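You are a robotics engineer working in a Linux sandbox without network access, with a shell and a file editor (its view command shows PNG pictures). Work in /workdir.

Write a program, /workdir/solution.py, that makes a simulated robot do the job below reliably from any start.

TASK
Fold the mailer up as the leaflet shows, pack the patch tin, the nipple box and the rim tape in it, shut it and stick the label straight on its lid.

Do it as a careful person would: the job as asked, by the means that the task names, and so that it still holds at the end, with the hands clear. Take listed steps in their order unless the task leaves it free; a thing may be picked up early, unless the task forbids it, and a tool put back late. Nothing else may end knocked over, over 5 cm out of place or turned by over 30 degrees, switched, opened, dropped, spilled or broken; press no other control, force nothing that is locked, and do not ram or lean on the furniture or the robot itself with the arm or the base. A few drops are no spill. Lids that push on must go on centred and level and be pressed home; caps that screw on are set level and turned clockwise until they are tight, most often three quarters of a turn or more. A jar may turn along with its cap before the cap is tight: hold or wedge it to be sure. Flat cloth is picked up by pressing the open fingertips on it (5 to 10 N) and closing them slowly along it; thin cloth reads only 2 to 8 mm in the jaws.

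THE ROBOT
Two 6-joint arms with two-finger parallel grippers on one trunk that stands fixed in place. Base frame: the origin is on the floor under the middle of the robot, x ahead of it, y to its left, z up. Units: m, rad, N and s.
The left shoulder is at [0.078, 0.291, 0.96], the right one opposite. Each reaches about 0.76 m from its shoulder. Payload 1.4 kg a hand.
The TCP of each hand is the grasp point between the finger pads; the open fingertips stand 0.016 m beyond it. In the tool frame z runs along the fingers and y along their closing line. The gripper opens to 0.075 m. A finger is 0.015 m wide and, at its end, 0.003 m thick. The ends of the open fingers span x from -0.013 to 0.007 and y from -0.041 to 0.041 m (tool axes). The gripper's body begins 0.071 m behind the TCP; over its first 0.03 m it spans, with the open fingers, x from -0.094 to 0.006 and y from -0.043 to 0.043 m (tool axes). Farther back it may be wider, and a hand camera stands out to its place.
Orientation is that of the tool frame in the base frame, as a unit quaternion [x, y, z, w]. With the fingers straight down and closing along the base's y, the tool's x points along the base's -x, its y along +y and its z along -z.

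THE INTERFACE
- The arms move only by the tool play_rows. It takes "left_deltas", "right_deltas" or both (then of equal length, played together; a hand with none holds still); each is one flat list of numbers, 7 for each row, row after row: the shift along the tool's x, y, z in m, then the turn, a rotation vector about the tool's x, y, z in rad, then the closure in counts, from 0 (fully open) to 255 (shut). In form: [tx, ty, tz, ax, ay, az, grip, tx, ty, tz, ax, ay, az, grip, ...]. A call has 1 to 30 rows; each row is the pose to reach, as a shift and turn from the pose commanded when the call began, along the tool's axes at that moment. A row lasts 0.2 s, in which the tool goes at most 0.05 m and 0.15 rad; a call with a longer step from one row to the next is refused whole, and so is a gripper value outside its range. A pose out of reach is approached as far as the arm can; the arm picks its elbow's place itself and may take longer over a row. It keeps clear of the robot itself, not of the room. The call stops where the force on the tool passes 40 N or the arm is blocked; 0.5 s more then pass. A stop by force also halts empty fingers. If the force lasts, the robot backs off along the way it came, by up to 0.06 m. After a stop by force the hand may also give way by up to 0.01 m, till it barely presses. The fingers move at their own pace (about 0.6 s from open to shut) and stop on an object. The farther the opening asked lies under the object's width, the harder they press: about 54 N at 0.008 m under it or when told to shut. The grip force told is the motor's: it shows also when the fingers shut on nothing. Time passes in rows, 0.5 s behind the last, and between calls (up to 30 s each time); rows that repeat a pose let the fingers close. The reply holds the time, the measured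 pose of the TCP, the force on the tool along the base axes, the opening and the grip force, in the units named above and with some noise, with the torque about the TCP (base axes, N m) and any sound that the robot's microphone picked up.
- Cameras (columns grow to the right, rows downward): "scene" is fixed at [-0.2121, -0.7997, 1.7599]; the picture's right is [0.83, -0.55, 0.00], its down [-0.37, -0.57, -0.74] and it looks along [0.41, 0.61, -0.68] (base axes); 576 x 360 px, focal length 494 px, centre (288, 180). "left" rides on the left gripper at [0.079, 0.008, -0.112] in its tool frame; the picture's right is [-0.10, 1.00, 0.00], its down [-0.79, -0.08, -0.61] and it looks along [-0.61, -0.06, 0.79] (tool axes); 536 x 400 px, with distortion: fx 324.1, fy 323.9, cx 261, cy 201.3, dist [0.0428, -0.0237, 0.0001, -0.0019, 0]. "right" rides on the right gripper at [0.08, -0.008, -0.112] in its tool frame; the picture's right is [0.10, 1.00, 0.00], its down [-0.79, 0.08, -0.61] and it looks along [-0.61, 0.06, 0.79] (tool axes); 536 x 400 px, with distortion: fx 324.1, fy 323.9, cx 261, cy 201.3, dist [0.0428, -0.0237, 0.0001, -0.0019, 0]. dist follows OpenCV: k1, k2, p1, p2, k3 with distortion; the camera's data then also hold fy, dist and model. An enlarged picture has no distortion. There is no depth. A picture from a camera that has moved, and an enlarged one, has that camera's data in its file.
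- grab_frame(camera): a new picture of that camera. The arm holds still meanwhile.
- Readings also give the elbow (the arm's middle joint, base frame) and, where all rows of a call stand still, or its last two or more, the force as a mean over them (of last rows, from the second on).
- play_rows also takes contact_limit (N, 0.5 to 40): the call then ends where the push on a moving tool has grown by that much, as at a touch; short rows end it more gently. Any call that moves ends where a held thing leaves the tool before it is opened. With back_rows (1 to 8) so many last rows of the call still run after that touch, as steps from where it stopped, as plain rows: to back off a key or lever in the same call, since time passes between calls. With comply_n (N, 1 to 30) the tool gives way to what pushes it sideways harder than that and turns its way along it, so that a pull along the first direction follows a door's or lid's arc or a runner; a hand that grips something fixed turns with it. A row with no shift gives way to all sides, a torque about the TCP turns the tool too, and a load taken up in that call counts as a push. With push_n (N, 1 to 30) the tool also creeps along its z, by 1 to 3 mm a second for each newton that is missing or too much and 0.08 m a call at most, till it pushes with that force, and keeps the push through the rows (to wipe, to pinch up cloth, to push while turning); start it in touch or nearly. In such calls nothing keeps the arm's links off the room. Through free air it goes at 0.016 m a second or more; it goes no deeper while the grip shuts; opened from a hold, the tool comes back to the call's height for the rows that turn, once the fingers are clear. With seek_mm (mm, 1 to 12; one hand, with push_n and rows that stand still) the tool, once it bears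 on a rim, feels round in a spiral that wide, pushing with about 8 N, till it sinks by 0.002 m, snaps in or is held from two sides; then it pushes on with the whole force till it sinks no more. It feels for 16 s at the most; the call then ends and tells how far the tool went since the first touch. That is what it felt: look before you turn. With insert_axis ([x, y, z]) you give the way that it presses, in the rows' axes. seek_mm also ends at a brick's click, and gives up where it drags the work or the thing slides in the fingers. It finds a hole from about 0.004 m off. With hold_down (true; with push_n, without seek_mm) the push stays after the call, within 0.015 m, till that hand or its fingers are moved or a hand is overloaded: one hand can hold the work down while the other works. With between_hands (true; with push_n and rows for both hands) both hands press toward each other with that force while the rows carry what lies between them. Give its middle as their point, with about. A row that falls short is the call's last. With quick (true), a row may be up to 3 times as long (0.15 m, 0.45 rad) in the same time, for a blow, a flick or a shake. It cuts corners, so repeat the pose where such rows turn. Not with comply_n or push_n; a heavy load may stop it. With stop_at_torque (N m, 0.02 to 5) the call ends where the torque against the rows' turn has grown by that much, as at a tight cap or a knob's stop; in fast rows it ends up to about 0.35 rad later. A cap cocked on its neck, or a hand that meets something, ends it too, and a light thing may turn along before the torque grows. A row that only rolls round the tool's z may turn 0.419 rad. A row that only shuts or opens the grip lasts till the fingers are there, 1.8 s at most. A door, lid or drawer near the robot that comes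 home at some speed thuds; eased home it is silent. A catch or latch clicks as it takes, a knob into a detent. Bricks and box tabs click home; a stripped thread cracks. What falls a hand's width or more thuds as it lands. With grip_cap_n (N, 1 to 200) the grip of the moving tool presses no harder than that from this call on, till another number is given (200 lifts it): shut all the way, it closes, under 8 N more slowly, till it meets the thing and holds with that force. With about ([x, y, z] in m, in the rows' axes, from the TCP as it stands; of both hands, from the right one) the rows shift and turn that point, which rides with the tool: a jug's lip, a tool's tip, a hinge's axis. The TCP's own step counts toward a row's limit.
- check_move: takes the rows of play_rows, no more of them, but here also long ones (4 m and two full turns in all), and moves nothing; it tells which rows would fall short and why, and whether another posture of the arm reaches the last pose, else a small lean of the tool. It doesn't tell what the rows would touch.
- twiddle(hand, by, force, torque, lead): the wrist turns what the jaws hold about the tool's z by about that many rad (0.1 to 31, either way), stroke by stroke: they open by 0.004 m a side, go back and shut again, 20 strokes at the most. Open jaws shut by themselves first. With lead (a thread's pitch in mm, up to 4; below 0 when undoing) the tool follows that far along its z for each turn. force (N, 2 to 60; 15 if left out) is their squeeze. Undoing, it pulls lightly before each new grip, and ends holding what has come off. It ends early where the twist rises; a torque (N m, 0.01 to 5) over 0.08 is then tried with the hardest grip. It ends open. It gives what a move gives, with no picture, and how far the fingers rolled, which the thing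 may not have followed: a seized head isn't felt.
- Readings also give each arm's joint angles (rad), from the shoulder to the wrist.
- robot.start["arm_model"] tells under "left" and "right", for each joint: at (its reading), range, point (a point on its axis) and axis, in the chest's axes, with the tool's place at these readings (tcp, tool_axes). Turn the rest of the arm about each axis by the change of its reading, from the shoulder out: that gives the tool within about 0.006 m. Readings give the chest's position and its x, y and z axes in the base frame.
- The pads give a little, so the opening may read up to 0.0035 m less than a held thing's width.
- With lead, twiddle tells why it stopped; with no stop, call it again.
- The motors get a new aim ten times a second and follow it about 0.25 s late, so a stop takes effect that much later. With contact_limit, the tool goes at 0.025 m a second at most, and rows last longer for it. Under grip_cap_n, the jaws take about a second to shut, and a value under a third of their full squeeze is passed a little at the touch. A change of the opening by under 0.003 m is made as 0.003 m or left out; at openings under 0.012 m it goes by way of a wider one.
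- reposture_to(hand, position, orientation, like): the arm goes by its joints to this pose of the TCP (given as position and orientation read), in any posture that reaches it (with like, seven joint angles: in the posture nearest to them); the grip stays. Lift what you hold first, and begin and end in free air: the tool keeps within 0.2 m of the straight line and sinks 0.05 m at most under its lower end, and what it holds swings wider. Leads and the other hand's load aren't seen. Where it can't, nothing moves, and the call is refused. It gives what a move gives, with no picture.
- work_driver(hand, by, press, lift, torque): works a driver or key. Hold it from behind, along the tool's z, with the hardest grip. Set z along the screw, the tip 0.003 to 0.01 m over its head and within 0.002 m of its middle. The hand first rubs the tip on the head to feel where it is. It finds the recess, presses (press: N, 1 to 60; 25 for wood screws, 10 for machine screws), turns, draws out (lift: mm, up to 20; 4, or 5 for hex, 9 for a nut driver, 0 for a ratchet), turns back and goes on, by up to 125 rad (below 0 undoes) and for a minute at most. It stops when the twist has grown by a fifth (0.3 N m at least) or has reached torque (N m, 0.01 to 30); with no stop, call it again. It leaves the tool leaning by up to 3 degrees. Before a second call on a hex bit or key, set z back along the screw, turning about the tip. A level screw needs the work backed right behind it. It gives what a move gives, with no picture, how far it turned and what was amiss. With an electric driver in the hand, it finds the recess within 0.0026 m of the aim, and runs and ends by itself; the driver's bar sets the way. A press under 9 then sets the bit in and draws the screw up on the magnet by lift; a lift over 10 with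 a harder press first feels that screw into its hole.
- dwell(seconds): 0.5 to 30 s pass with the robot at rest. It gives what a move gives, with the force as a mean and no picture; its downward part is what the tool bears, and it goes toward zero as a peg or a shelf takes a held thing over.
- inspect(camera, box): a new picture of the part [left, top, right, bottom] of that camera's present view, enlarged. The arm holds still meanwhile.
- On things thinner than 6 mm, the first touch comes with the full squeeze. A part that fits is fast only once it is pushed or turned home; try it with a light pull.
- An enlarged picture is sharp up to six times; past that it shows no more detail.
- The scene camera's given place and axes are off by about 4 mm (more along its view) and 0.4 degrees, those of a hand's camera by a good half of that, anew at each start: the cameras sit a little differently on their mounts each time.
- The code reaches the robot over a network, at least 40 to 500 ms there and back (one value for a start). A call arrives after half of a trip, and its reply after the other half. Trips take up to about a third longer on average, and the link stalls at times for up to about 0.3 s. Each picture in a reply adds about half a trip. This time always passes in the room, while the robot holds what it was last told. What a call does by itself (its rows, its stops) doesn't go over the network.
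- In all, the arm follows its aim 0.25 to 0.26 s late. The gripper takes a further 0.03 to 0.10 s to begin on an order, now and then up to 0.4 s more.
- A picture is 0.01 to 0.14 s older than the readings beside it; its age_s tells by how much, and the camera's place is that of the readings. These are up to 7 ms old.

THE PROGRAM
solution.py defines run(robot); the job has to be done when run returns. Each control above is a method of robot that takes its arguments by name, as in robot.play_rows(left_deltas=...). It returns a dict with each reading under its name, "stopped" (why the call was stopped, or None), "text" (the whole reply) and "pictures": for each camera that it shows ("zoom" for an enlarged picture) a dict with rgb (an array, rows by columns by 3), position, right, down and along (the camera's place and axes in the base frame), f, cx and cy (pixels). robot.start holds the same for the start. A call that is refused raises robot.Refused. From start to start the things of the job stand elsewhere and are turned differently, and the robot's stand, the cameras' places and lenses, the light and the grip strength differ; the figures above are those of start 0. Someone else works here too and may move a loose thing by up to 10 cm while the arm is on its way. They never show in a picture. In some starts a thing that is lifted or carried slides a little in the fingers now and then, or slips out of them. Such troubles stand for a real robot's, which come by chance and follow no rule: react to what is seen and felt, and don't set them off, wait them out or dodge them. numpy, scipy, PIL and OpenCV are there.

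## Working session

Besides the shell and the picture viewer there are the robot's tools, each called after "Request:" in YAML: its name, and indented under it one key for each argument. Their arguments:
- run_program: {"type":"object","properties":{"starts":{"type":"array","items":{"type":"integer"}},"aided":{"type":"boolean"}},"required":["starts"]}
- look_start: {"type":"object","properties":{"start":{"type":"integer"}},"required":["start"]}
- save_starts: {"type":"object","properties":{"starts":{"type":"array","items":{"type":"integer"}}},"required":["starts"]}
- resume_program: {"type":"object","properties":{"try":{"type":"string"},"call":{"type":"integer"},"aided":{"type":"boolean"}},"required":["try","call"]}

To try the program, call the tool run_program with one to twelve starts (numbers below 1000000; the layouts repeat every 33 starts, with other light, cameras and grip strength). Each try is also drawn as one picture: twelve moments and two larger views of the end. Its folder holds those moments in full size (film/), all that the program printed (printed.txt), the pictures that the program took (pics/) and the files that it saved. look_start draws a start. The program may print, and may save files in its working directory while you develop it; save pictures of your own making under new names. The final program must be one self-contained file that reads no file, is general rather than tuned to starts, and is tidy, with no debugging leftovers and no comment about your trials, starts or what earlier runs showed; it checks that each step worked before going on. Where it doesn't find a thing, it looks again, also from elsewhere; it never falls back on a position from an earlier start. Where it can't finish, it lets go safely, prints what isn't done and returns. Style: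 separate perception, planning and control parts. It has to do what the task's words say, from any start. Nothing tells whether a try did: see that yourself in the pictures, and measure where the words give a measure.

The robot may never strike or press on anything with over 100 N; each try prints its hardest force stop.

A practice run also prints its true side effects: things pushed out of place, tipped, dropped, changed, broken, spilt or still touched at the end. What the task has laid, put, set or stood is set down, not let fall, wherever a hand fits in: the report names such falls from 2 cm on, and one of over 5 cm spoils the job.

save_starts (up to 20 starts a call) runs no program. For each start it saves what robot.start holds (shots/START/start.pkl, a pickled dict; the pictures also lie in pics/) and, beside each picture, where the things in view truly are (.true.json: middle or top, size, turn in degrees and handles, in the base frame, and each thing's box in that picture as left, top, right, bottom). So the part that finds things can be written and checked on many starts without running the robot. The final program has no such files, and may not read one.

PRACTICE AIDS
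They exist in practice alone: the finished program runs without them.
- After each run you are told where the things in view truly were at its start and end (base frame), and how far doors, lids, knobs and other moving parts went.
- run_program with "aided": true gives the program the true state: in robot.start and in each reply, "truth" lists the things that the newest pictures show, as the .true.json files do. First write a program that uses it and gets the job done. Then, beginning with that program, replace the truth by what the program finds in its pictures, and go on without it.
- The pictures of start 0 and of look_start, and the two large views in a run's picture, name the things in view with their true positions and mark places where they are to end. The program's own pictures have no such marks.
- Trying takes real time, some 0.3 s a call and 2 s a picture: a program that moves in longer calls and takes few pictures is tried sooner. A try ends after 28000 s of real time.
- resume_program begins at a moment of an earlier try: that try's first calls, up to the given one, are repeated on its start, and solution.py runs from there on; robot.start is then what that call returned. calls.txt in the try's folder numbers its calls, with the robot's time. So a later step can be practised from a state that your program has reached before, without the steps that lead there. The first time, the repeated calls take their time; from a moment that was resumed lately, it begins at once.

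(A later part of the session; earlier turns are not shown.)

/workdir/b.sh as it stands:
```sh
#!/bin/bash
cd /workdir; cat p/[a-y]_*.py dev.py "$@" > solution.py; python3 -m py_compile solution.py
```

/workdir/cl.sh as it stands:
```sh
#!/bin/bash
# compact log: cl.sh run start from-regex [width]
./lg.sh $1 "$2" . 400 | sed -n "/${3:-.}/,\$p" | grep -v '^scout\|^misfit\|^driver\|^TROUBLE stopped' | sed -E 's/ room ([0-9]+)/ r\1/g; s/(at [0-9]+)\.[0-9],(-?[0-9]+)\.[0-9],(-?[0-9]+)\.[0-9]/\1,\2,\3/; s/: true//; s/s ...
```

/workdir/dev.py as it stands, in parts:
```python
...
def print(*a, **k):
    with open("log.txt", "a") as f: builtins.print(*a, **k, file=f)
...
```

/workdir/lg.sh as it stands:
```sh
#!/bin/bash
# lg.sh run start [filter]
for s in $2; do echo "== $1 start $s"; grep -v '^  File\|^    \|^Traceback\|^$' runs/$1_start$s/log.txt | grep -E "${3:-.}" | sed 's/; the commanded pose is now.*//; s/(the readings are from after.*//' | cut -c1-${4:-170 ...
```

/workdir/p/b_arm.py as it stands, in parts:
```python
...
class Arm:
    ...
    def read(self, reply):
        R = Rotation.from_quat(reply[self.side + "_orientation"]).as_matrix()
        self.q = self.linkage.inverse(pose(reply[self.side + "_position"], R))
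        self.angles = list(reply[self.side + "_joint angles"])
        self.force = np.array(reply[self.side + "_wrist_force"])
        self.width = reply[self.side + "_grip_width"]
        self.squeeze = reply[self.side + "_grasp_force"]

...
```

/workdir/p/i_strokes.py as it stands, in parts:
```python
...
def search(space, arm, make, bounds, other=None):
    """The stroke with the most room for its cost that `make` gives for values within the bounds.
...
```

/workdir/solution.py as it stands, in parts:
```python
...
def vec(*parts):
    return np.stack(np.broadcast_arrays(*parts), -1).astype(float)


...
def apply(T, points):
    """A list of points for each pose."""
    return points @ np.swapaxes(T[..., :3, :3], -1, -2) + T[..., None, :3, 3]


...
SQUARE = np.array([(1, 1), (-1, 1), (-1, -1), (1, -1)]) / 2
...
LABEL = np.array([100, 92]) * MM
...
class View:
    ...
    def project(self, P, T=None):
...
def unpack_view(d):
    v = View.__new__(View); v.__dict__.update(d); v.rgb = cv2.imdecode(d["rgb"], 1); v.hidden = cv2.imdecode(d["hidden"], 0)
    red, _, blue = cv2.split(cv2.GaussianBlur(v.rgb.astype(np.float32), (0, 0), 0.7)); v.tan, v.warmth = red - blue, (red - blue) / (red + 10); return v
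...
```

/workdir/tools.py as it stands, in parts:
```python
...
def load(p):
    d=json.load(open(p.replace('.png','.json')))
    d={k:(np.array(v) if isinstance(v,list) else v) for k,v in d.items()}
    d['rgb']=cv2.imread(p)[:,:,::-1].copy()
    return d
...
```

```bash
cd /workdir && f(){ awk -v a=$2 -v b=$3 '$1>=a && $1<=b' runs/$1/trace.txt | python3 -c "
import sys,re
print(' '.join(l.split()[0][-2:]+':'+(re.search(r' front=(\d+)',l) or [0,'?'])[1]+'/'+(re.search(r' o$4=(\d+)',l) or [0,'?'])[1] for l in sys.stdin))"; }; f 096_start81 300 335 R; f 096_start81 336 353 R;  f 096_start81 354 392 L; f 096_start34 515 566 R; f 096_start34 567 606 L; f 096_start36 410 440 L; f 096_start56 385 420 L; ./cl.sh 096 37 '== roll_sides' 170 | head -14;  ./cl.sh 096 56 '== roll_sides' 170 | sed '/== pack/,$d' | grep -v 'above\|left the tool' | head -40
```

```text
02:87/? 03:87/? 04:89/? 05:83/? 06:82/? 07:82/? 08:82/? 09:82/8 10:82/13 11:82/17 12:82/37 13:82/57 14:82/75 15:82/90 16:82/93 17:85/88 19:86/88 20:86/88 21:86/88 22:86/88 23:86/88 24:86/88 25:86/89 26:86/46 27:86/46 29:86/46 30:86/46 31:?/46 32:?/46
36:86/? 37:86/46 41:86/46 42:86/46 43:90/45 44:89/44 45:89/44 46:89/44 47:?/? 48:?/? 49:?/? 50:?/44
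54:89/? 58:89/? 59:89/? 60:82/? 61:82/? 62:82/? 63:82/? 64:82/7 65:82/9 66:82/18 67:82/40 68:82/59 69:82/76 70:82/91 71:82/93 72:86/89 74:92/90 75:92/77 76:92/61 77:92/48 78:92/48 79:92/48 80:92/47 81:92/46 82:92/46 84:92/? 85:92/? 86:?/? 87:?/? 91:92/46
16:87/? 17:87/? 18:87/? 19:88/? 20:82/? 21:82/? 22:82/? 23:82/? 24:82/9 25:82/16 26:82/25 27:82/46 28:82/62 29:82/79 30:82/92 31:82/93 32:87/88 34:92/90 35:92/75 36:92/60 37:92/48 38:92/48 39:92/48 40:92/47 41:92/46 42:92/46 44:92/? 45:92/? 46:?/46 47:?/46 51:92/? 55:92/? 56:90/? 57:90/? 58:90/? 59:90/? 60:90/? 61:90/43 62:90/43 63:?/43
67:90/? 71:90/? 72:90/? 73:90/? 74:90/? 75:82/? 76:82/? 77:82/? 78:82/? 79:82/8 80:82/11 81:82/20 82:82/42 83:82/60 84:82/77 85:82/92 86:82/94 87:86/90 89:92/90 90:92/76 91:92/60 92:92/48 93:92/48 94:92/48 95:92/48 96:92/46 97:92/46 99:92/46 00:92/46 01:92/46 02:?/? 03:?/?
10:89/? 11:89/? 12:90/? 13:82/? 14:82/? 15:82/? 16:82/? 17:82/7 18:82/10 19:82/22 20:82/44 21:82/60 22:82/77 23:82/91 24:82/94 25:82/86 27:90/88 28:90/74 29:90/59 30:90/47 31:90/47 32:90/46 33:91/46 34:88/45 35:88/45 37:88/45 38:88/45 39:?/45 40:?/45
87:92/? 88:92/? 89:92/? 90:92/? 91:82/? 92:82/? 93:82/? 94:82/3 95:82/8 96:82/11 97:82/17 98:82/33 99:82/57 00:82/74 01:82/91 02:81/94 03:85/88 05:88/89 06:90/77 07:90/63 08:90/49 09:90/46 10:90/46 11:91/46 12:90/45 13:90/45 15:?/45 16:?/45 17:?/45 18:?/45 19:?/45 20:?/45
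== roll_sides
roll right iR [0.011,23,0.78] r7 | left beL [0.779,36,-0.855] r14 
 [436] row 2 (right hand): the held thing left the tool
 [438] before front=91 feR=90 beR=90 oR=90 tR=98 iR=55 feL=87 beL=89 oL=46 tL=20 at 382,-15,7 
 [442] row 5 (right hand): the held thing left the tool
 [445] row 3 (right hand): the held thing left the tool
 [447] row 4 (right hand): the held thing left the tool
 [449] row 8 (right hand): the held thing left the tool
 [450] row 2 (right hand): the held thing left the tool
[461] t=857 s34: at 390,-18,4 front=88 back=91 feR=93 beR=84 wR=10 oR=89 tR=86 iR=87 feL=86 beL=91 oL=48 tL=12 iL=10 0.62 WRONG tR=69 iR=109 tL=20
roll right iR [0.01,30,0.334] r6 | left front [0.063,23,0.57] r6 
 [483] before front=91 feR=89 beR=89 oR=88 tR=72 iR=81 feL=87 beL=84 oL=45 tL=20 at 380,-18,4 
 [486] row 5 (right hand): the held thing left the tool
 [489] closed o 90.0 t 72.6 b 180.1 r tip [ 84.6 -12.1 16.5] aim-at [-1. 0.9 -2.3] F [ 3.1 -6.4 12.6] w 8.7 sq 33
== roll_sides
roll right iR [0.025,15,0.458] r7 | left beL [0.725,26,-0.941] r6 
 [449] before front=88 feR=89 beR=90 oR=89 tR=98 iR=55 feL=84 beL=90 oL=45 tL=18 at 379,-7,7 
 [455] closed o 90.0 t 70.6 b 180.0 r tip [ 85.7 -28.2 18.1] aim-at [-1.9 0.7 -4.6] F [ 2.3 -2.4 12.4] w 8.8 sq 32
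 [462] pressed o 89.9 t 69.7 b 178.7 r tip [ 84.7 -30.7 75.1] aim-at [ 5.9 -8.5 -8.1] F [-0.2 1.2 19. ] w 0.0 sq 16
 [474] closed o 90.0 t 70.3 b 180.1 r tip [ 86.4 -28. 17.4] aim-at [-0.7 -0.2 -3.6] F [ 0. 0.2 11.1] w 9.0 sq 21
 [481] pressed o 89.9 t 69.8 b 178.7 r tip [ 84.6 -29.2 74.8] aim-at [ 7.1 -8.9 -8.9] F [ 0.2 -0.5 21.6] w 0.0 sq 12
 [487] closed o 90.0 t 70.6 b 180.0 r tip [ 87.2 -28.6 18.2] aim-at [-0.8 0.6 -4.4] F [ 0.2 -1. 17.2] w 9.0 sq 21
 [494] pressed o 89.9 t 69.7 b 178.7 r tip [ 85. -30.7 75.1] aim-at [ 6.7 -9.1 -8.3] F [ 2.1 -0.3 18.4] w 0.0 sq 2
 [500] let go front=85 feR=90 tR=69 feL=82 beL=88 oL=45 tL=18 at 375,-12,3 
[507] t=956 s34: at 385,-16,3 front=83 back=91 flap=-4 feR=92 beR=83 oR=90 tR=81 iR=82 feL=88 beL=93 oL=50 tL=10 0.61 WRONG tR=69 tL=18 iR=109
lead left front [0.682,-0.783,0.877] r34 at 380,-20,0 
[552] t=1074 s35: at 382,-17,0 front=91 back=92 flap=-5 feR=92 beR=83 oR=90 tR=79 iR=83 feL=92 beL=92 oL=48 tL=12 iL=10 0.64 WRONG tR=69 iR=109 feL=86
roll right iR [0.014,25,0.065] r8 | left front [0.064,25,0.066] r4 
 [577] before front=91 feR=89 beR=89 oR=88 tR=71 iR=83 feL=87 beL=88 oL=44 tL=18 at 375,-15,0 
 [582] closed o 90.0 t 70.2 b 180.1 r tip [ 85.9 -14.3 17.2] aim-at [-2. 0.7 -2.6] F [ 3.9 -4.1 14. ] w 8.8 sq 22
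 [588] pressed o 89.9 t 69.8 b 178.7 r tip [ 85.2 -16. 75.1] aim-at [ 7.6 -15.2 -11. ] F [ 1.9 -3.4 23.2] w 0.0 sq 14
 [594] closed o 90.0 t 70.2 b 180.1 r tip [ 86.1 -14.9 17.8] aim-at [-0.2 0.6 -3.2] F [ 3. -4. 10.8] w 8.8 sq 25
 [601] pressed o 89.9 t 69.9 b 178.8 r tip [ 85.6 -17.5 75. ] aim-at [ 6.7 -13.7 -10.2] F [ 0.6 -1.8 25.7] w 0.0 sq 15
 [609] closed o 90.0 t 70.1 b 180.1 r tip [ 87. -15.7 17.6] aim-at [-0.8 0.7 -3. ] F [ 0.1 -2.1 9.8] w 8.8 sq 24
 [616] pressed o 89.9 t 69.8 b 178.7 r tip [ 86.7 -18.1 75.1] aim-at [ 8.1 -14.8 -10.9] F [ 2. -3.3 21.3] w 0.0 sq 14
 [622] let go front=91 feR=90 oR=90 tR=69 iR=109 feL=87 oL=44 tL=17 at 375,-15,1 
[629] t=1197 s38: at 385,-17,0 front=92 back=86 feR=91 beR=79 oR=90 tR=81 iR=82 feL=93 beL=93 oL=48 tL=12 iL=10 0.65 WRONG tR=69 iR=109 feL=87
roll right iR [0.026,15,0.348] r5 | left beL [0.771,33,-0.593] r12 
 [651] before front=91 beR=89 oR=88 tR=72 iR=82 feL=87 beL=93 oL=44 tL=17 at 377,-14,1 
 [654] closed o 90.0 t 71.5 b 180.1 r tip [ 85.7 -27.1 16.8] aim-at [-1.8 0.6 -3. ] F [ 2.8 -3.9 11.6] w 8.9 sq 22
 [660] TEXT heard: click,click
 [661] pressed o 90.3 t 87.2 b 180.3 r tip [ 84.6 -30.4 73.5] aim-at [ 5.5 -9.1 -7. ] F [-1.5 1.1 17. ] w 0.0 sq 0
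 [667] let go oR=90 tR=86 iR=93 feL=87 beL=88 oL=44 tL=17 at 379,-15,2 
[674] t=1272 s41: at 388,-18,2 front=89 back=92 feR=91 beR=82 oR=90 tR=84 iR=83 feL=94 beL=93 oL=48 tL=11 0.64 WRONG iR=93 feL=87
roll left iL [-0.016,-23,-0.641] r9 | right oR [0.008,45,0.496] r12 
 [696] before feR=90 beR=90 oR=90 tR=87 iR=94 feL=90 beL=90 oL=90 tL=98 iL=54 at 380,-19,1 
 [701] closed o 90.3 t 74.5 b 171.0 l tip [-83.3 -19.3 22.1] aim-at [-6. -2.8 -8.5] F [-5.5 -5.8 27.6] w 16.2 sq 47
 [702] TEXT heard: click,click
 [707] pressed o 90.3 t 94.1 b 180.3 l tip [-81.2 -20.3 73.9] aim-at [ -8. -11.2 -9.4] F [-0.5 -0.2 21.8] w 0.0 sq 0
 [713] let go feR=90 beR=90 oR=90 tR=86 iR=94 feL=90 tL=93 iL=86 at 381,-14,2 
[720] t=1344 s44: at 390,-17,1 front=91 back=92 lid=-4 feL=94 beL=93 oL=88 tL=84 iL=90 0.65 WRONG tL=93
```

```bash
cd /workdir && cat > t_pr.py <<'E'
import glob,re,sys
for d in sorted(glob.glob('runs/09[456]_start*')):
    t=open(d+'/log.txt').read()
    if '== roll_sides' not in t: continue
    tr={}
    for l in open(d+'/trace.txt'):
        tr[int(l.split()[0])]=dict(re.findall(r' (\w+)=(-?\d+)',l))
    def at(n,k):
        for j in (0,-1,1,-2,2,-3,-4,-5):
            if k in tr.get(n+j,{}): return tr[n+j][k]+('' if abs(j)<2 else '~')
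        return '?'
    s=t[t.index('== roll_sides'):]; s=s[:s.index('== pack')] if '== pack' in s else s
    ev=[];k=False
    for l in s.split('\n'):
        if l.startswith('roll'): ev.append('|'+re.search(r'\| \w+ (\w+)',l)[1]+':'); k=False
        elif 'click' in l and 'TEXT' in l: k=True; ev.append('K')
        elif (' closed ' in l or ' pressed ' in l) and (not k or ev[-1]=='K'):
            n=int(re.search(r'\[(\d+)\]',l)[1])-1
            F=re.search(r'F \[(.*?)\]',l)[1].split()[2]
            ev.append(('c' if 'closed' in l else 'p')+'(%s,%s,%.0f)'%(at(n,'front'),at(n,'back'),float(F)))
    print(d[5:].replace('_start',' '),''.join(ev)[:260])
E
python3 t_pr.py
```

```text
095 23 |beL:c(88~,?,1)p(?,?,21)c(?,?,0)Kp(?,?,17)|oR:c(?,?,1)Kp(?,?,17)
095 24 |beL:c(?,?,-1)p(?,?,25)c(?,?,4)p(?,?,25)c(?,?,0)p(?,?,25)|front:|front:c(90,?,0)p(90,?,21)|beL:c(85~,?,0)p(?,?,22)|front:c(90,?,0)p(90,?,20)|beL:c(85~,?,-1)p(?,?,21)
095 26 |beL:c(?,?,2)Kp(?,?,1)|oR:c(?,?,-1)Kp(?,?,12)
095 27 |beL:c(90~,?,1)Kp(?,?,22)|oR:Kc(?,?,0)
095 28 |beL:c(?,?,2)p(84,91~,18)|front:c(91,86~,1)p(91,?,21)|beL:c(90~,?,0)p(?,?,24)|beL:c(90,?,-0)p(?,91~,23)|beL:c(89,?,-0)p(?,90~,24)|beL:c(?,?,1)p(?,?,22)
095 29 |beL:c(?,?,3)Kp(?,?,14)|oR:c(?,?,2)Kp(?,?,13)
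095 30 |beL:c(?,?,0)Kp(?,?,19)|oR:c(?,?,0)Kp(?,?,16)
095 31 |beL:c(?,?,-0)p(?,?,25)c(?,?,1)p(?,?,25)c(?,?,-0)Kp(?,?,22)|oR:c(?,?,0)Kp(?,?,16)
095 35 |beL:c(87~,?,0)p(?,?,23)c(?,?,1)Kp(?,?,20)|oR:c(?,?,2)Kp(?,?,18)
095 48 |beL:Kc(?,?,3)|oR:c(?,?,2)Kp(?,?,17)
095 55 |beL:c(?,?,-2)p(?,?,24)c(?,?,0)Kp(?,?,20)|oR:c(?,?,0)Kp(?,?,16)
096 34 |beL:|beL:|beL:|beL:|beL:|beL:
096 36 |beL:Kc(?,?,12)|oR:Kc(?,?,8)
096 37 |beL:|front:c(91,?,13)Kp(91,?,14)|oR:Kc(?,?,9)
096 39 |beL:c(?,?,11)Kp(?,?,20)|oR:Kc(?,?,4)
096 40 |beL:Kc(?,?,8)|oR:Kc(?,?,8)
096 56 |beL:c(86~,?,12)p(?,?,19)c(?,?,11)p(?,?,22)c(?,?,17)p(?,?,18)|front:c(91,?,14)p(91,?,23)c(91,?,11)p(91,?,26)c(91,?,10)p(91,?,21)|beL:c(91,?,12)Kp(91~,91~,17)|oR:c(?,?,28)Kp(?,?,22)
096 57 |beL:Kc(?,?,15)|oR:Kc(?,?,6)
096 58 |beL:c(?,?,10)p(?,?,23)c(?,?,10)Kp(?,?,18)|oR:Kc(?,?,2)
096 61 |beL:c(?,?,15)Kp(?,?,23)|oR:c(?,?,11)Kp(?,?,20)
096 63 |beL:Kc(?,?,12)|oR:Kc(?,?,9)
096 68 |beL:Kc(?,?,6)|oR:c(?,?,14)p(?,?,24)c(?,?,13)p(?,?,25)c(?,?,12)Kp(?,?,21)
096 81 |beL:|beL:|beL:|beL:|beL:|beL:
```

```bash
cd /workdir && ./cl.sh 096 37 '== shut' 200 | head -40; for s in 56 57 58 61 63 68 36 39 40; do echo "-- $s"; sed -n '/== stick_label/,$p' runs/096_start$s/log.txt | grep -E '^held|^laid|^label|TROUBLE|end true' | tr -s ' ' | cut -c1-110; done
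```

```text
== shut
locate label [277. 411.3] -87 0.80
tuck right lid [-0.008,25,0.764] r15 
 [902] wait front=89 lid=91 flap=88 feR=90 wR=89 tR=88 iR=91 feL=90 wL=91 tL=92 at 381,-91,0 
[908] t=1503 s70: at 393,-91,0 lid=92 flap=84 wR=90 wL=94 0.67 
== stick_label
locate label [277.4 410.9] -87 0.83
peel left None [50,0.014,0.006,-0.899,22,15,12,38] r9 | right lid [50,0.009,0.127] r24 
still label [(array([2.6,0.1]),0.55),(array([-0.5,-4. ]),0.79)]
 peeled true label [-515.8 -134.1 130.5] yaw -2.2 51 [0.813,0.912]
anchor [ 0.8 -0.2 -0.7] 166 337
held [ -5.1 0.4 0.3 -10. -0.6 -0.5] 0.23
TROUBLE the label is not in the hand
[939] t=1549 s75: at 393,-91,0 0.56 
locate label [217.3 418. ] -86 0.25
locate label [223.5 406.8] 94 0.25
locate label [228.1 379.1] 93 0.26
locate label [222.7 406. ] 94 0.16
locate label [729.4 66.9] -90 0.24
locate label [729. 91.9] -94 0.24
locate label [728.7 92. ] -93 0.24
locate label [768.6 66.6] -180 0.25
locate label [ 287.8 -152.1] 168 0.15
locate label [ 291.2 -211.5] -129 0.21
locate label [248.6 -19. ] -147 0.20
locate label [ 341.5 -203.4] -124 0.22
locate label [ 225.8 -370.5] -90 0.41
locate label [ 241.8 -348.4] 173 0.16
locate label [ 215.7 -384.1] -91 0.26
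locate label [ 227.5 -379. ] -90 0.24
locate label [ 227.4 -177.6] -91 0.33
locate label [ 235.4 -201.5] 90 0.25
locate label [ 227.6 -218.2] -90 0.37
locate label [ 221.8 -165.1] -83 0.26
locate label [224. 194.9] -95 0.20
locate label [329.9 188. ] -166 0.17
locate label [324.6 84. ] -14 0.24
locate label [238.7 170.9] 90 0.27
locate label [227. 385.4] -90 0.33
locate label [218.6 407.9] 93 0.33
-- 56
held [ -4.3 6.4 -0.2 -13.4 6. 0.5] 0.48
laid [ 3.3 -2.9 0. 0. 0. 1.3] 0.87
 end true label [ 11.6 -12. 72.5] yaw 0.8 2 [0.802, 0.806]
label [ 3. -2.6 0. 0. 0. 0.6] 0.77
-- 57
held [-2.6 -1.7 -0.4 -8.6 3.7 0.1] 0.26
laid [ 3.6 1.5 0. 0. 0. -1.3] 0.62
 end true label [ 8.7 -3. 72.5] yaw -0.9 2 [0.802, 0.806]
label [ 1.9 1.4 0. 0. 0. -2.2] 0.72
-- 58
held [ -4.1 9.8 0.1 -16.8 3.9 -1. ] 0.51
laid [ 6.3 -7.7 0. 0. 0. 1.5] 0.78
laid [-0. 1.1 0. 0. 0. -0.4] 0.79
 end true label [ 6.4 1.5 72.5] yaw 0.0 2 [0.802, 0.806]
label [-0. 2.6 0. 0. 0. -0.6] 0.79
-- 61
held [-1.5 -2.5 0.1 -7.7 3.4 -0.9] 0.30
laid [5.9 0.6 0. 0. 0. 1.3] 0.69
 end true label [15.8 -3.1 72.5] yaw -0.2 2 [0.802, 0.806]
label [4.7 1. 0. 0. 0. 0.3] 0.72
-- 63
held [-9.5 -1.3 -0. -1.6 7.3 -1. ] 0.34
laid [-5.5 4.3 0. 0. 0. 0.7] 0.65
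 end true label [ 6.3 -4.3 72.5] yaw -1.1 2 [0.802, 0.806]
label [-6.3 4.1 0. 0. 0. -0.6] 0.81
-- 68
held [ -1.7 5.7 -0. -14.4 2.6 -0.5] 0.41
laid [2.2 2.3 0. 0. 0. 1.7] 0.83
 end true label [13.9 1.3 72.5] yaw -0.6 2 [0.802, 0.806]
label [1.5 2.8 0. 0. 0. 0. ] 0.79
-- 36
held [ -5.4 4.9 -0.1 -13. 2.4 -2.2] 0.46
laid [ 3. -1.5 0. 0. 0. 1.1] 0.60
 end true label [18.4 5. 72.5] yaw 1.9 2 [0.802, 0.806]
label [ 3.7 -0.7 0. 0. 0. 1.6] 0.73
-- 39
held [-5.1 -4.3 0.1 -2.5 6.4 2.1] 0.34
laid [-1.5 1.5 0. 0. 0. 1.1] 0.88
 end true label [10.3 2.2 72.5] yaw -0.9 2 [0.802, 0.806]
label [-0.5 2.2 0. 0. 0. -0. ] 0.72
-- 40
held [-14. -6.4 0.2 6.5 -2.3 -5.3] 0.36
laid [-2.6 4.5 0. 0. 0. 0.3] 0.64
 end true label [ 9.6 10.6 72.5] yaw -1.5 2 [0.802, 0.806]
label [-4.6 5. 0. 0. 0. -1.3] 0.79
```

```bash
cd /workdir && cat p/f_things.py | sed -n 1,102p; grep -n "def label_grip" -A45 p/c_model.py; grep -n "def overlook" -A48 p/j_job.py
```

```text
# ---------------------------------------------------------------- perception: the other things

LIGHT, YELLOW, GREEN, BLUE, VIOLET = np.array([(1, 1, 1), (1.5, 1.5, -3), (-1.5, 3, -1.5), (-3, 0, 3), (0, -3, 3)]) / 3


class Pattern:
    """How a thing's flat top looks. Each mark is an outline (mm) and a colour, or either of two, that is stronger within it than
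    around it, over the contrast at which it counts in full. `period` is the turn after which the pattern looks the same.
    A `plain` face is of one pale colour between its first mark and the others."""

    def __init__(self, height, marks, period=360, where=None, plain=False):
        rims = [rim_points(outline * MM, np.clip(cv2.arcLength(outline.astype(np.float32), True) / 22, 6, 12) * MM) for outline, *_ in marks]
        points, ways = (np.vstack(part) for part in zip(*rims))
        kept = where(points) if where else slice(None)
        self.marks = np.repeat(np.eye(len(marks)), [len(rim[0]) for rim in rims], 0)[kept]
        self.colours = [self.marks @ [mark[which] for mark in marks] for which in (1, -1)]
        self.points, self.outward = vec(*points[kept].T, 0), vec(ways[kept, 1], -ways[kept, 0], 0)
        self.height, self.period, self.plain, self.radius = height, period, plain, norm(self.points).max()

    def score(self, views, T, width=0.0012):
        """How well the views bear the pattern out at each pose, 1 at best. Colours are taken `width` either side of the lines."""
        total, count = np.zeros((2, len(T), self.marks.shape[1]))
        pairs = np.vstack([self.points - width * self.outward, self.points + width * self.outward])
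        for view in views:
            distance = np.median(norm(T[:, :3, 3] - view.T[:3, 3]))
            soft = cv2.GaussianBlur(view.rgb.astype(np.float32), (0, 0), max(0.5, 0.45 * width * view.f[0] / distance))
            near = np.flatnonzero((np.abs(view.project(T[:, :3, 3]) - view.size / 2) < 0.6 * view.size).all(1))
            for part in np.array_split(near, len(near) // 4000 + 1):
                pixels = view.project(apply(T[part], pairs)).reshape(len(part), 2, len(self.points), 2)
                (within, beyond), seen = np.moveaxis(sample(soft, pixels), 1, 0), view.shows(pixels).all(1)
                contrast = np.maximum(*[np.einsum("ijk,jk->ij", within - beyond, colour) for colour in self.colours]) / ((within + beyond) @ LIGHT + 30)
                merit = np.tanh(contrast)
                if self.plain:
                    face = np.where(self.marks[:, :1], within, beyond)
                    mean = (face * seen[..., None]).sum(1, keepdims=True) / seen.sum(1).clip(1)[:, None, None]
                    merit -= 2 * (np.abs(face - mean) @ LIGHT / (mean @ LIGHT + 15) - 0.1).clip(0, 0.5) + (1 - mean.min(-1) / 80).clip(0)
                total[part] += (merit * seen) @ self.marks
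                count[part] += seen @ self.marks
        scores = total / np.maximum(count, 0.75 * self.marks.sum(0))
        return (scores.mean(1) + scores.min(1)) / 2

    def find(self, views, places, like=None):
        """The pattern's likeliest level pose at or near these points, which lie up to a quarter of its radius apart, and its score.
        `like` is a pose that is known to be turned about the same way."""
        step = self.radius / 4
        turns = np.arange(0, max(self.period, 1), 20.0) if like is None else heading(like) + np.array([-20, 0, 20])
        T = (pose(places)[:, None] @ turn(EZ, turns)).reshape(-1, 4, 4)
        for kept in (40, 12, 4, 1, 1):
            T = T[np.argsort(-self.score(views, T, np.clip(0.6 * step, 0.0012, 0.009)))[:kept]]
            step /= 2.2
            x, y, angle = grid(*[np.arange(-2, 3) * step] * 2, np.degrees(np.arange(-2, 3) * step / self.radius) if self.period else [0])
            T = (T[:, None] @ shift(x, y) @ turn(EZ, angle)).reshape(-1, 4, 4)
        scores = self.score(views, T)
        return T[scores.argmax()], scores.max()

    def stray(self, view, T, pivot, spread):
        """The likeliest shift and turn (a twist, of about this spread) about its own point `pivot` by which the pattern is off the pose T,
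        and its score."""
        best = np.zeros((1, 6))
        for share in 0.6 ** np.arange(7):
            x = np.repeat(best, 6000 // len(best), 0) + share * RANDOM.normal(size=(6000, 6))
            scores = self.score([view], T @ pose(pivot) @ twist(x * spread) @ pose(-pivot), max(0.0015, 0.006 * share))
            best = x[np.argsort(0.002 * dot(x, x) - scores)[:20]]
        return best.mean(0) * spread, scores.max()

    def area(self, middle, span):
        """Places for `find` within a span (in x and y) of a point."""
        step = self.radius / 4
        return vec(*middle[:2], self.height) + grid(*[np.arange(-int(half / step), int(half / step) + 1) * step for half in np.broadcast_to(span, 2)], [0]).T


CIRCLE = vec(cosd(np.arange(0, 360, 20)), sind(np.arange(0, 360, 20))) / 2
PRINT, BARCODE = SQUARE * (49, 15) + (0, 7.5), SQUARE * (67, 18) + (0, -24)
SURE = 0.46


def label_pattern(height=0.0, raised=0):
    """The label on or over the tan lid; without its front row and one side, if that side's corner is bent up."""
    flat = (lambda P: (raised * P[:, 0] < THIRD[0] / 2) & (P[:, 1] > -THIRD[1] / 2 - 0.003)) if raised else None
    return Pattern(height, [(SQUARE * LABEL / MM, LIGHT / 0.15), (SQUARE * LABEL / MM, BLUE / 0.12)], where=flat)


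PATTERNS = {
    "rim tape": Pattern(TABLE + 0.02, [(CIRCLE * 52.6, YELLOW / 0.15), (CIRCLE * 32, -YELLOW / 0.15)], 0),
    "nipple box": Pattern(TABLE + 0.021, [(SQUARE * (58, 40), LIGHT / 0.15, YELLOW / 0.04), (PRINT, -LIGHT / 0.08), (PRINT, VIOLET / 0.025)], plain=True),
    "patch tin": Pattern(TABLE + 0.02, [(SQUARE * (70, 42), GREEN / 0.1), (SQUARE * (55, 16) + (0, 7.5), LIGHT / 0.12)]),
    "label": Pattern(TABLE + 0.075, [(SQUARE * LABEL / MM, LIGHT / 0.2), (BARCODE, -LIGHT / 0.08)])}


def find_driver(views):
    """The foot of the blue driver that stands upright on the bench, or None if no view shows it."""
    feet = grid(np.arange(0.2, 0.7, 0.004), np.arange(-0.75, 0.75, 0.004), [TABLE]).T
    handle, votes = feet[:, None] + np.linspace(0.075, 0.115, 5)[:, None] * EZ, 0
    for view in views:
        pixels = view.project(handle)
        red, green, blue = np.moveaxis(sample(cv2.GaussianBlur(view.rgb.astype(np.float32), (0, 0), 1.5), pixels), -1, 0)
        votes = votes + (np.clip((blue - (red + green) / 2) / (blue + 20) / 0.15 - 1, -0.3, 1) * view.shows(pixels)).mean(1)
    best = (votes > 0.9 * votes.max()) & (norm(feet - feet[votes.argmax()]) < 0.04)
    print("driver", feet[best].mean(0) * 1000, votes.max())  # dev
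    return feet[best].mean(0) if votes.max() > 0.45 else None
171:def label_grip(side, way, across, deep, flip):
172-    """The tool in the frame of a front corner of the label, coming from its front turned by `way` to its side."""
173-    back = vec(side * sind(way), -cosd(way), 0)
174-    R = axes(-back, np.where(flip < 0, -1, 1)[..., None] * np.cross(back, EZ))
175-    return pose(vec(side * (THIRD[0] - across), deep - THIRD[1], 0) - R @ TIP, R)
176-
177-
178-def feeder_points(label):
179-    """Points on the feeder and its lip, from the pose of the label on it."""
180-    lip = grid(np.linspace(-0.052, 0.052, 27), (-0.0305, -0.026), (-0.002, 0)).T
181-    return np.vstack([block_points(label @ shift(0, 0.0365, -0.075), (0.12, 0.118, 0.075), 0.01), apply(label, lip)])
182-
183-
184-def feeder_berth(label):
185-    """Points round the feeder and its label, for the hands to keep off while they have other work."""
186-    edge = grid(np.linspace(-0.05, 0.05, 11), [-0.048], [0]).T
187-    return np.vstack([block_points(label @ shift(0, 0.0365, -0.075), (0.131, 0.129, 0.079), 0.01), apply(label, edge)])
188-
189-
190-def driver_points(foot):
191-    """Points on the driver in its holder, and on the rim of the wheel that stands beyond it."""
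192-    angle = np.arange(0, 360, 10)
193-    rim = foot + vec(0, np.sign(foot[1]) * 0.255 + 0.19 * cosd(angle), 0.2 + 0.19 * sind(angle))
194-    return np.vstack([block_points(pose(foot), (0.03, 0.03, 0.122)), block_points(pose(foot), (0.075, 0.075, 0.015), 0.025), rim - 0.02 * EX, rim + 0.02 * EX])
195-
196-
197-def label_place(mailer):
198-    """Where the label belongs on the shut lid."""
199-    return mailer.T @ shift(0.012, 0.001, PANELS["back"].length + CARD / 2)
200-
201-
202-def sits_well(label, mailer):
203-    return (np.abs(untwist(inv(label_place(mailer)) @ label)[[0, 1, 5]]) < [0.012, 0.007, 0.07]).all()
156:    def overlook(self, target, slant=(0, 0), arm=None):
157-        """The view of a hand that goes above the target."""
158-        arm = arm or max(self.rig.arms, key=lambda arm: arm.sign * target[1])
159-        if self.holder is None:
160-            self.rest(self.rig.other(arm))
161-        self.go(arm, overlook_pose(self.space, arm, target, slant, self.obstacles(), self.others(arm)), OPEN)
162-        return self.eyes.hand(arm)
163-
164-    def anchored(self, view):
165-        """The view with its camera placed by how the shut mailer shows in it."""
166-        fit = Fit(self.mailer, [view], doubts(0.004, 1.5))
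167-        view.T = self.mailer.T @ inv(fit.mailer.T) @ view.T @ twist(fit.cameras[0])
168-        print("anchor", untwist(inv(self.mailer.T) @ fit.mailer.T)[[0, 1, 5]] * [1e3, 1e3, 57.3], fit.found.sum(), fit.expected.sum()); keepview(view, "laid")  # dev
169-        return view
170-
171-    def sight_label(self, view, raised=0):
172-        """The label's pose on the lid, and its score."""
173-        goal = label_place(self.mailer)
174-        pattern = label_pattern(goal[2, 3], raised)
175-        return pattern.find([self.anchored(view)], pattern.area(goal[:3, 3], 0.04), goal)
176-
177-    def haunts(self, pattern, last):
178-        """Where to look for a thing: where it was, where the scene camera suggests, in the mailer, and all over the table."""
179-        if last is not None:
180-            yield last[:3, 3]
181-        self.rest_both(high=True)
182-        yield pattern.find([self.eyes.scene()], pattern.area((0.45, 0), (0.27, 0.6)))[0][:3, 3]
183-        yield self.mailer.T[:3, 3]
184-        yield from grid((0.3, 0.52), (-0.4, -0.15, 0.15, 0.4), [TABLE]).T
185-
186-    def locate(self, name, last):
187-        """Finds a spare or the label from close above; as shiny things glare, from more than one side if need be."""
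188-        pattern = PATTERNS[name]
189-        for spot in self.haunts(pattern, last):
190-            for slant in ((0, 0), (0.35, 0), (0.1, 0.3), (0.1, -0.3)):
191-                view = self.overlook(vec(*spot[:2], pattern.height), slant)
192-                view.hide(self.mailer.raised(), 0.002)
193-                T, score = pattern.find([view], pattern.area(spot, 0.16))
194-                keepview(view, "locate"); print("locate", name, T[:2, 3] * 1000, "%.0f %.2f" % (heading(T), score))  # dev
195-                if score > SURE and norm((T[:3, 3] - spot)[:2]) < 0.05:
196-                    return self.note(name, T)
197-                spot = T[:3, 3] if score > SURE else spot
198-        raise Trouble(f"the {name} is not in sight")
```

```bash
cd /workdir && cat off.py | head -20; cat > t_h.py <<'E'
exec(open('solution.py').read())
import glob
ims=[]
for d in sorted(glob.glob('runs/096_start*/held.pk')):
    v,held,pivot,slide=pickle.load(open(d,'rb')); v=unpack_view(v)
    im=v.rgb[:,:,::-1].copy(); cv2.putText(im,d[14:16],(5,25),0,0.8,(0,0,255),2)
    P=v.project(apply(held,vec(*(SQUARE*LABEL).T,0)))
    P=P[0] if isinstance(P,tuple) else P
    cv2.polylines(im,[np.int32(P[:,:2])],True,(0,255,0),1)
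    ims.append(im)
while len(ims)%4: ims.append(ims[0]*0)
cv2.imwrite('v/a.png',np.vstack([np.hstack(ims[i:i+4]) for i in range(0,len(ims),4)]))
E
python3 t_h.py
```

```text
import glob, pickle, sys, time, json
for f in sorted(glob.glob("/workdir/p/[a-y]_*.py")): exec(open(f).read())
np.set_printoptions(precision=3, suppress=True, linewidth=200)
class Dummy:
    def __init__(s, n=3): s.start = pickle.load(open(f'/workdir/shots/{n}/start.pkl', 'rb')); s.n = 0
exec(open('/workdir/dev.py').read()); del print; np.set_printoptions(precision=3)
import tools
def pic(p): return View(tools.load(p))
def truth_of(n):
    out={}
    for c in ('scene','left','right'):
        d=json.load(open(f'/workdir/shots/{n}/pics/000_{c}.true.json'))
        for t in (d if isinstance(d,list) else d['things']): out[t['name']]=t
    return list(out.values())
```

View /workdir/v/a.png

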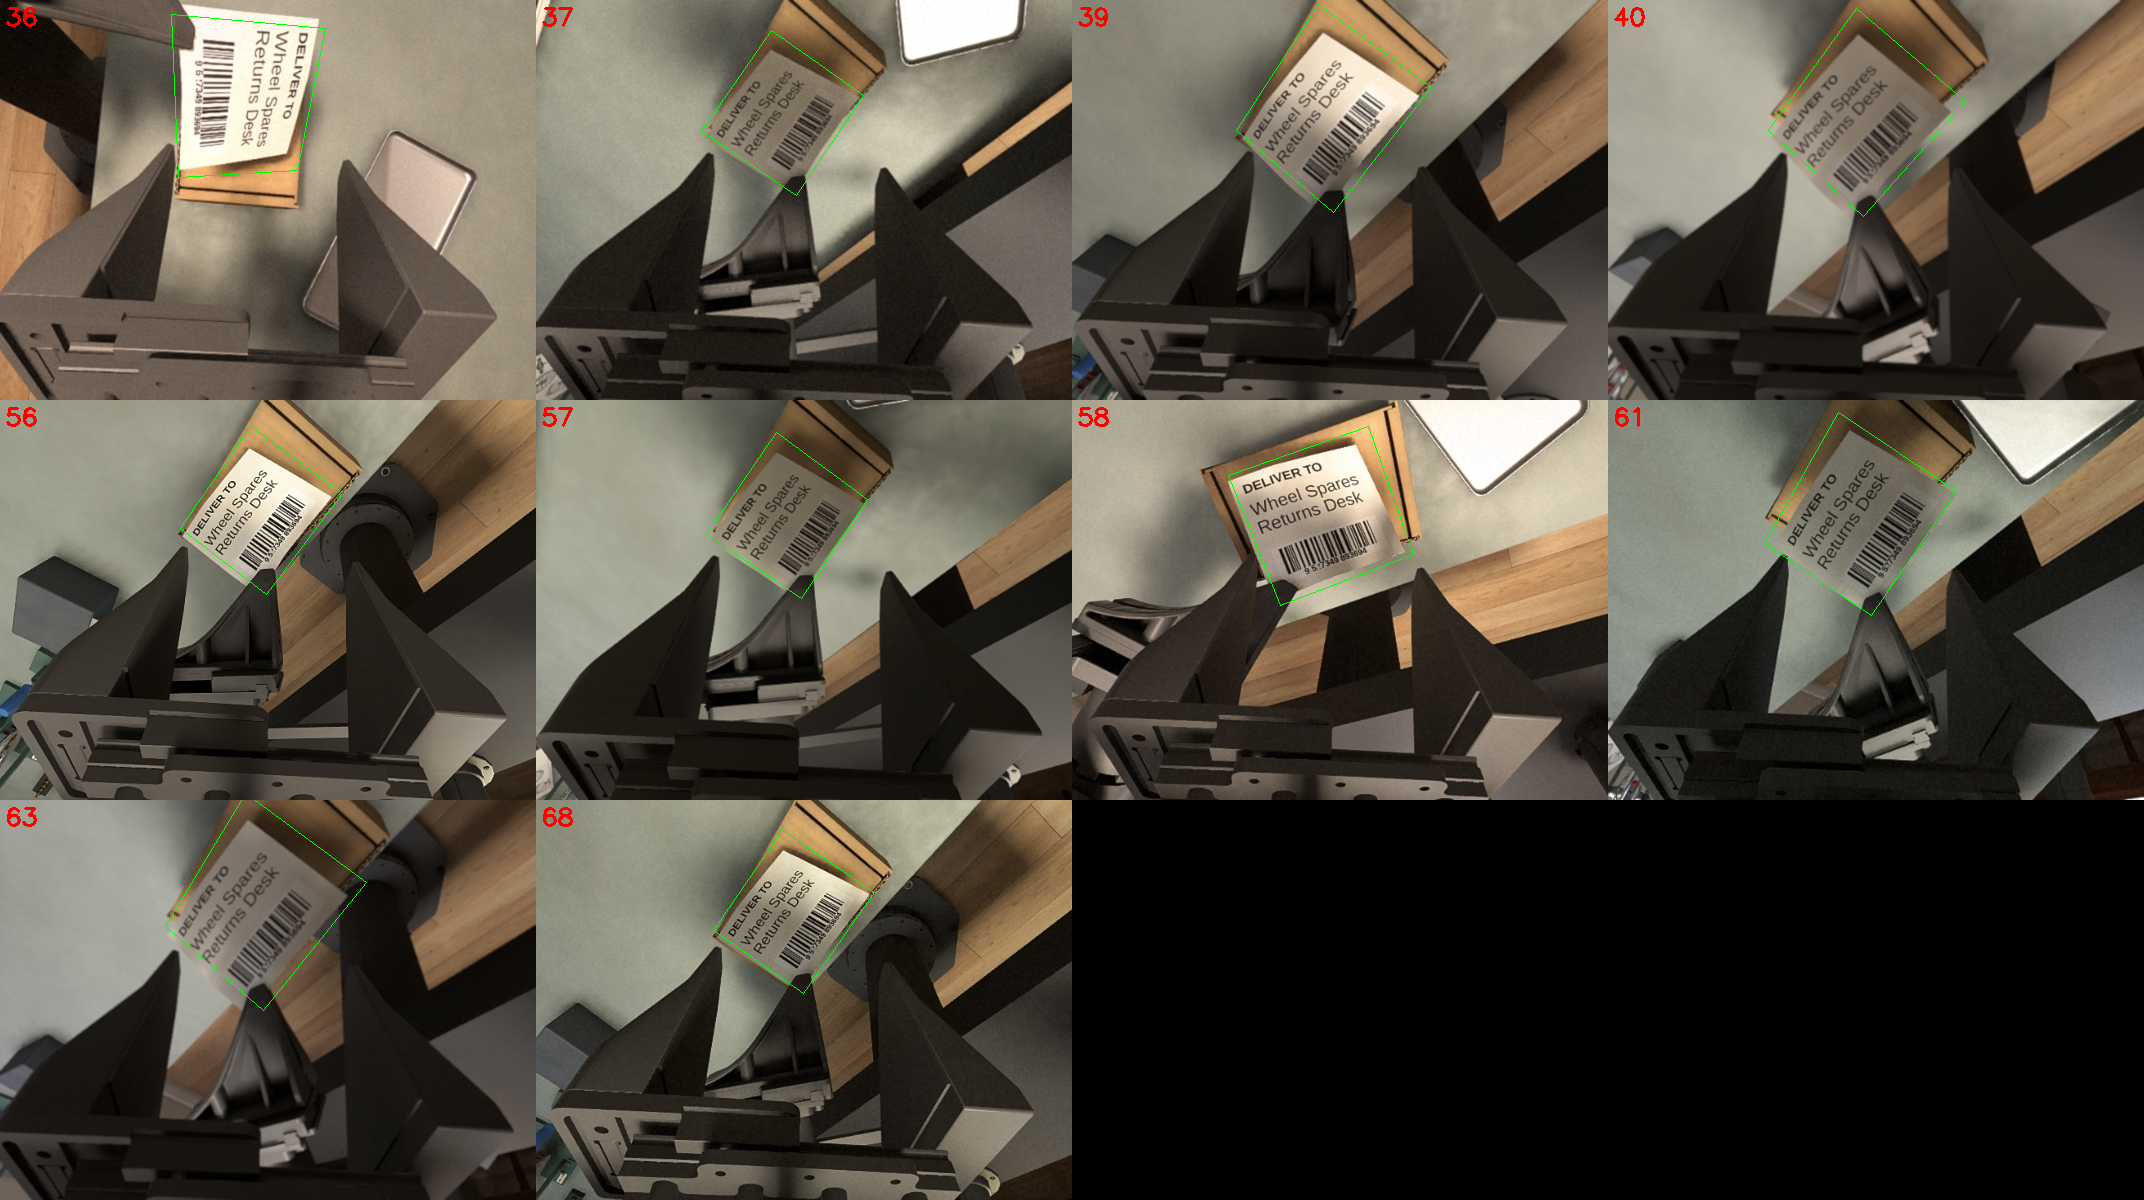

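```bash
cd /workdir && grep -H '^laid\|^label' runs/0{89,9[0-5]}_start*/log.txt | tr -s ' ' | sed 's#runs/##; s#/log.txt##; s/ 0\. 0\. 0\.//' | awk -F: '{if($1!=p){printf "\n%s:",$1};p=$1;printf " %s",$2}' | cut -c1-200; echo; sed -n 150,170p p/c_model.py; sed -n 1,75p p/f_see.py; ls runs/096_start37/*locate.view | tail -30 | head -6
```

```text
089_start1: laid [-2.1 1.1 -0.4] 0.87 label [ 2.4 1.4 -0.9] 0.74
089_start11: laid [14.2 10.4 0. ] 0.83 laid [15.3 10.6 -0.5] 0.78 laid [14.8 10.3 -0.3] 0.78 laid [14.8 10.3 -0.4] 0.77 label [ 13.7 -37.9 1.4] 0.28
089_start3: laid [-5.9 4.6 0.8] 0.87 laid [0. 1.5 0.6] 0.87 label [ 0.6 1.5 -0.9] 0.71
089_start6: laid [-5. 1.7 -0.9] 0.87 label [-4.1 1.9 -1.7] 0.70
089_start7: laid [-1.2 1.7 -1.3] 0.84 label [-1.7 2.1 -2.1] 0.72
093_start13: laid [-1.1 2. 0.9] 0.71 label [-1.1 2.3 0.6] 0.79
093_start16: laid [-5.5 2.8 -0.7] 0.85 label [-5.1 3.3 -1. ] 0.78
093_start17: laid [-7.3 0. 0.3] 0.74 laid [ 0.4 -0.7 0.4] 0.76 label [ 0.5 -0.2 -0.7] 0.73
093_start18: laid [-3.1 4. 0.7] 0.78 laid [ 3.6 -1.1 0.5] 0.77 label [ 7. -0.7 0.9] 0.68
093_start20: laid [-3.8 3.1 -0.5] 0.70 laid [ -0.8 -19.1 13.3] 0.47 laid [ 12. -13.3 8.3] 0.40 laid [-3.8 -4. -2.4] 0.31 label [ -2.6 26.4 -18.5] 0.61
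093_start5: laid [-6.9 4.5 0.3] 0.74 laid [5.5 5.5 8.1] 0.64 laid [-0.8 -6. 2.2] 0.49 laid [ -3.6 -40.4 -3.1] 0.39
093_start9: laid [-6.5 1.6 2.2] 0.65 laid [-1.2 1.1 -0. ] 0.64 label [-0.9 1.4 -0.9] 0.76
095_start26: laid [ -6.9 -10.3 3.9] 0.83 laid [-0.1 1.6 -1. ] 0.81 label [-0.2 1.4 -2.6] 0.79
095_start27: laid [-2.4 -3.4 1.3] 0.80 label [-2.2 -2.9 0.9] 0.73
095_start29: laid [-5.7 2.5 -0.3] 0.78 label [-5.3 2.4 0.6] 0.75
095_start31: laid [-0.3 -1.2 1.3] 0.79 label [-0.3 -0.8 1.6] 0.78
095_start35: laid [-0.1 -1.3 -5.9] 0.66
095_start48: laid [ 1.8 -3.6 -0.6] 0.73 label [ 2.6 -3.1 -0.3] 0.80
095_start55: laid [ 4.3 -1.1 -1.1] 0.85 label [ 4.9 -0.9 -0.6] 0.81

    return {spare.name: spare for spare in things}


def tray_points(row):
    """Points on the rim of the tray, from where the spares lie on it."""
    along = np.linalg.svd(row - row.mean(0))[2][0]
    return apply(pose(row.mean(0), axes(EZ, along)), vec(*rim_points(SQUARE * (0.24, 0.12), 0.01)[0].T, 0.008))


# ---------------------------------------------------------------- model of the label and its feeder
# The label's frame: x to its right, y to the top of its text, z out of its face. It bends between thirds of its sides.

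LABEL = np.array([100, 92]) * MM
THIRD = LABEL / 3


def bent_corner(side, roll, tilt):
    """The frame of a front corner of the label when its side is raised by `roll` and its front by `tilt`."""
    return shift(side * THIRD[0] / 2) @ turn(EY, -side * roll) @ shift(0, -THIRD[1] / 2) @ turn(EX, -tilt)



# ---------------------------------------------------------------- perception: pictures and the mailer's edges

class View:
    """A picture and its camera."""

    def __init__(self, picture):
        self.rgb = np.asarray(picture["rgb"])
        u, _, vt = np.linalg.svd(np.stack([picture["right"], picture["down"], picture["along"]], 1))
        self.T = pose(picture["position"], u @ vt)
        self.f = np.array([picture["f"], picture.get("fy", picture["f"])])
        self.centre = np.array([picture["cx"], picture["cy"]]) - 0.5
        self.dist = np.array(picture.get("dist", np.zeros(5)), float)
        self.size = np.array(self.rgb.shape[1::-1])
        red, _, blue = cv2.split(cv2.GaussianBlur(self.rgb.astype(np.float32), (0, 0), 0.7))
        self.tan, self.warmth = red - blue, (red - blue) / (red + 10)
        self.hidden = np.zeros(self.rgb.shape[:2], np.uint8)
        self.doubt = np.r_[[0.001] * 3, [0.003] * 3]

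    def project(self, P, T=None):
        T = self.T if T is None else T
        Q = (P - T[:3, 3]) @ T[:3, :3]
        x, y = np.moveaxis(Q[..., :2] / np.maximum(Q[..., 2:], 1e-3), -1, 0)
        k1, k2, p1, p2, k3 = self.dist
        r2 = np.minimum(x * x + y * y, 1.6)
        grow = 1 + r2 * (k1 + r2 * (k2 + r2 * k3))
        return vec(x * grow + 2 * p1 * x * y + p2 * (r2 + 2 * x * x), y * grow + p1 * (r2 + 2 * y * y) + 2 * p2 * x * y) * self.f + self.centre

    def rays(self, pixels):
        K = np.array([[self.f[0], 0, self.centre[0]], [0, self.f[1], self.centre[1]], [0, 0, 1]])
        flat = cv2.undistortPoints(np.reshape(pixels, (-1, 1, 2)).astype(float), K, self.dist)[:, 0]
        return (vec(*flat.T, 1) @ self.T[:3, :3].T).reshape(np.shape(pixels)[:-1] + (3,))

    def at_height(self, pixels, z):
        rays = self.rays(pixels)
        return self.T[:3, 3] + rays * (z - self.T[2, 3]) / rays[..., 2:]

    def cover(self, parts, spare):
        """A mask of where these convex things show."""
        mask = np.zeros_like(self.hidden)
        for part in parts:
            depth = (part - self.T[:3, 3]) @ self.T[:3, 2]
            if (depth > 0.02).sum() > 2:
                hull = cv2.convexHull(np.clip(self.project(part[depth > 0.02]), -4000, 4000).astype(np.int32))
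                cv2.fillConvexPoly(mask, hull, 1)
                cv2.polylines(mask, [hull], True, 1, int(np.clip(2 * spare * self.f[0] / depth.max(), 1, 60)))
        return mask

    def hide(self, parts, spare=0.004):
        """Marks where convex things stand in the way."""
        self.hidden |= self.cover(parts, spare)

    def shows(self, pixels):
        return ((pixels > 2) & (pixels < self.size - 3)).all(-1) & (sample(self.hidden, pixels, cv2.INTER_NEAREST) == 0)


def sample(image, pixels, how=cv2.INTER_LINEAR):
    count = int(np.prod(pixels.shape[:-1]))
    rows = np.zeros((count // 1024 + 1, 1024, 2), np.float32)
    rows.reshape(-1, 2)[:count] = np.clip(pixels.reshape(-1, 2), -1e4, 1e4)
    values = cv2.remap(image, rows, None, how, borderMode=cv2.BORDER_REPLICATE)
    return values.reshape((-1,) + image.shape[2:])[:count].reshape(pixels.shape[:-1] + image.shape[2:])


def trace_rims():
    """Samples of all panels' rims: panel, point and outward way in its frame, and the crease there (-1: a cut)."""
    names, rims = list(PANELS), []
    for index, (name, panel) in enumerate(PANELS.items()):
        points, ways = rim_points(panel.shape, 0.005)
        outward = ways[:, ::-1] * [1, -1]
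        if name == "base":
            for flip in grid(SIDES, SIDES).T:
                slot = rim_points(SLOT * flip, 0.005)
                points, outward = np.vstack([points, slot[0]]), np.vstack([outward, slot[1][:, ::-1] * [1, -1] * flip.prod()])
        points, outward, crease = panel.lift(points), panel.lift(outward), np.full(len(points), -1)
runs/096_start37/s51_locate.view
runs/096_start37/s52_locate.view
runs/096_start37/s53_locate.view
runs/096_start37/s57_locate.view
runs/096_start37/s68_locate.view
runs/096_start37/s71_locate.view
```

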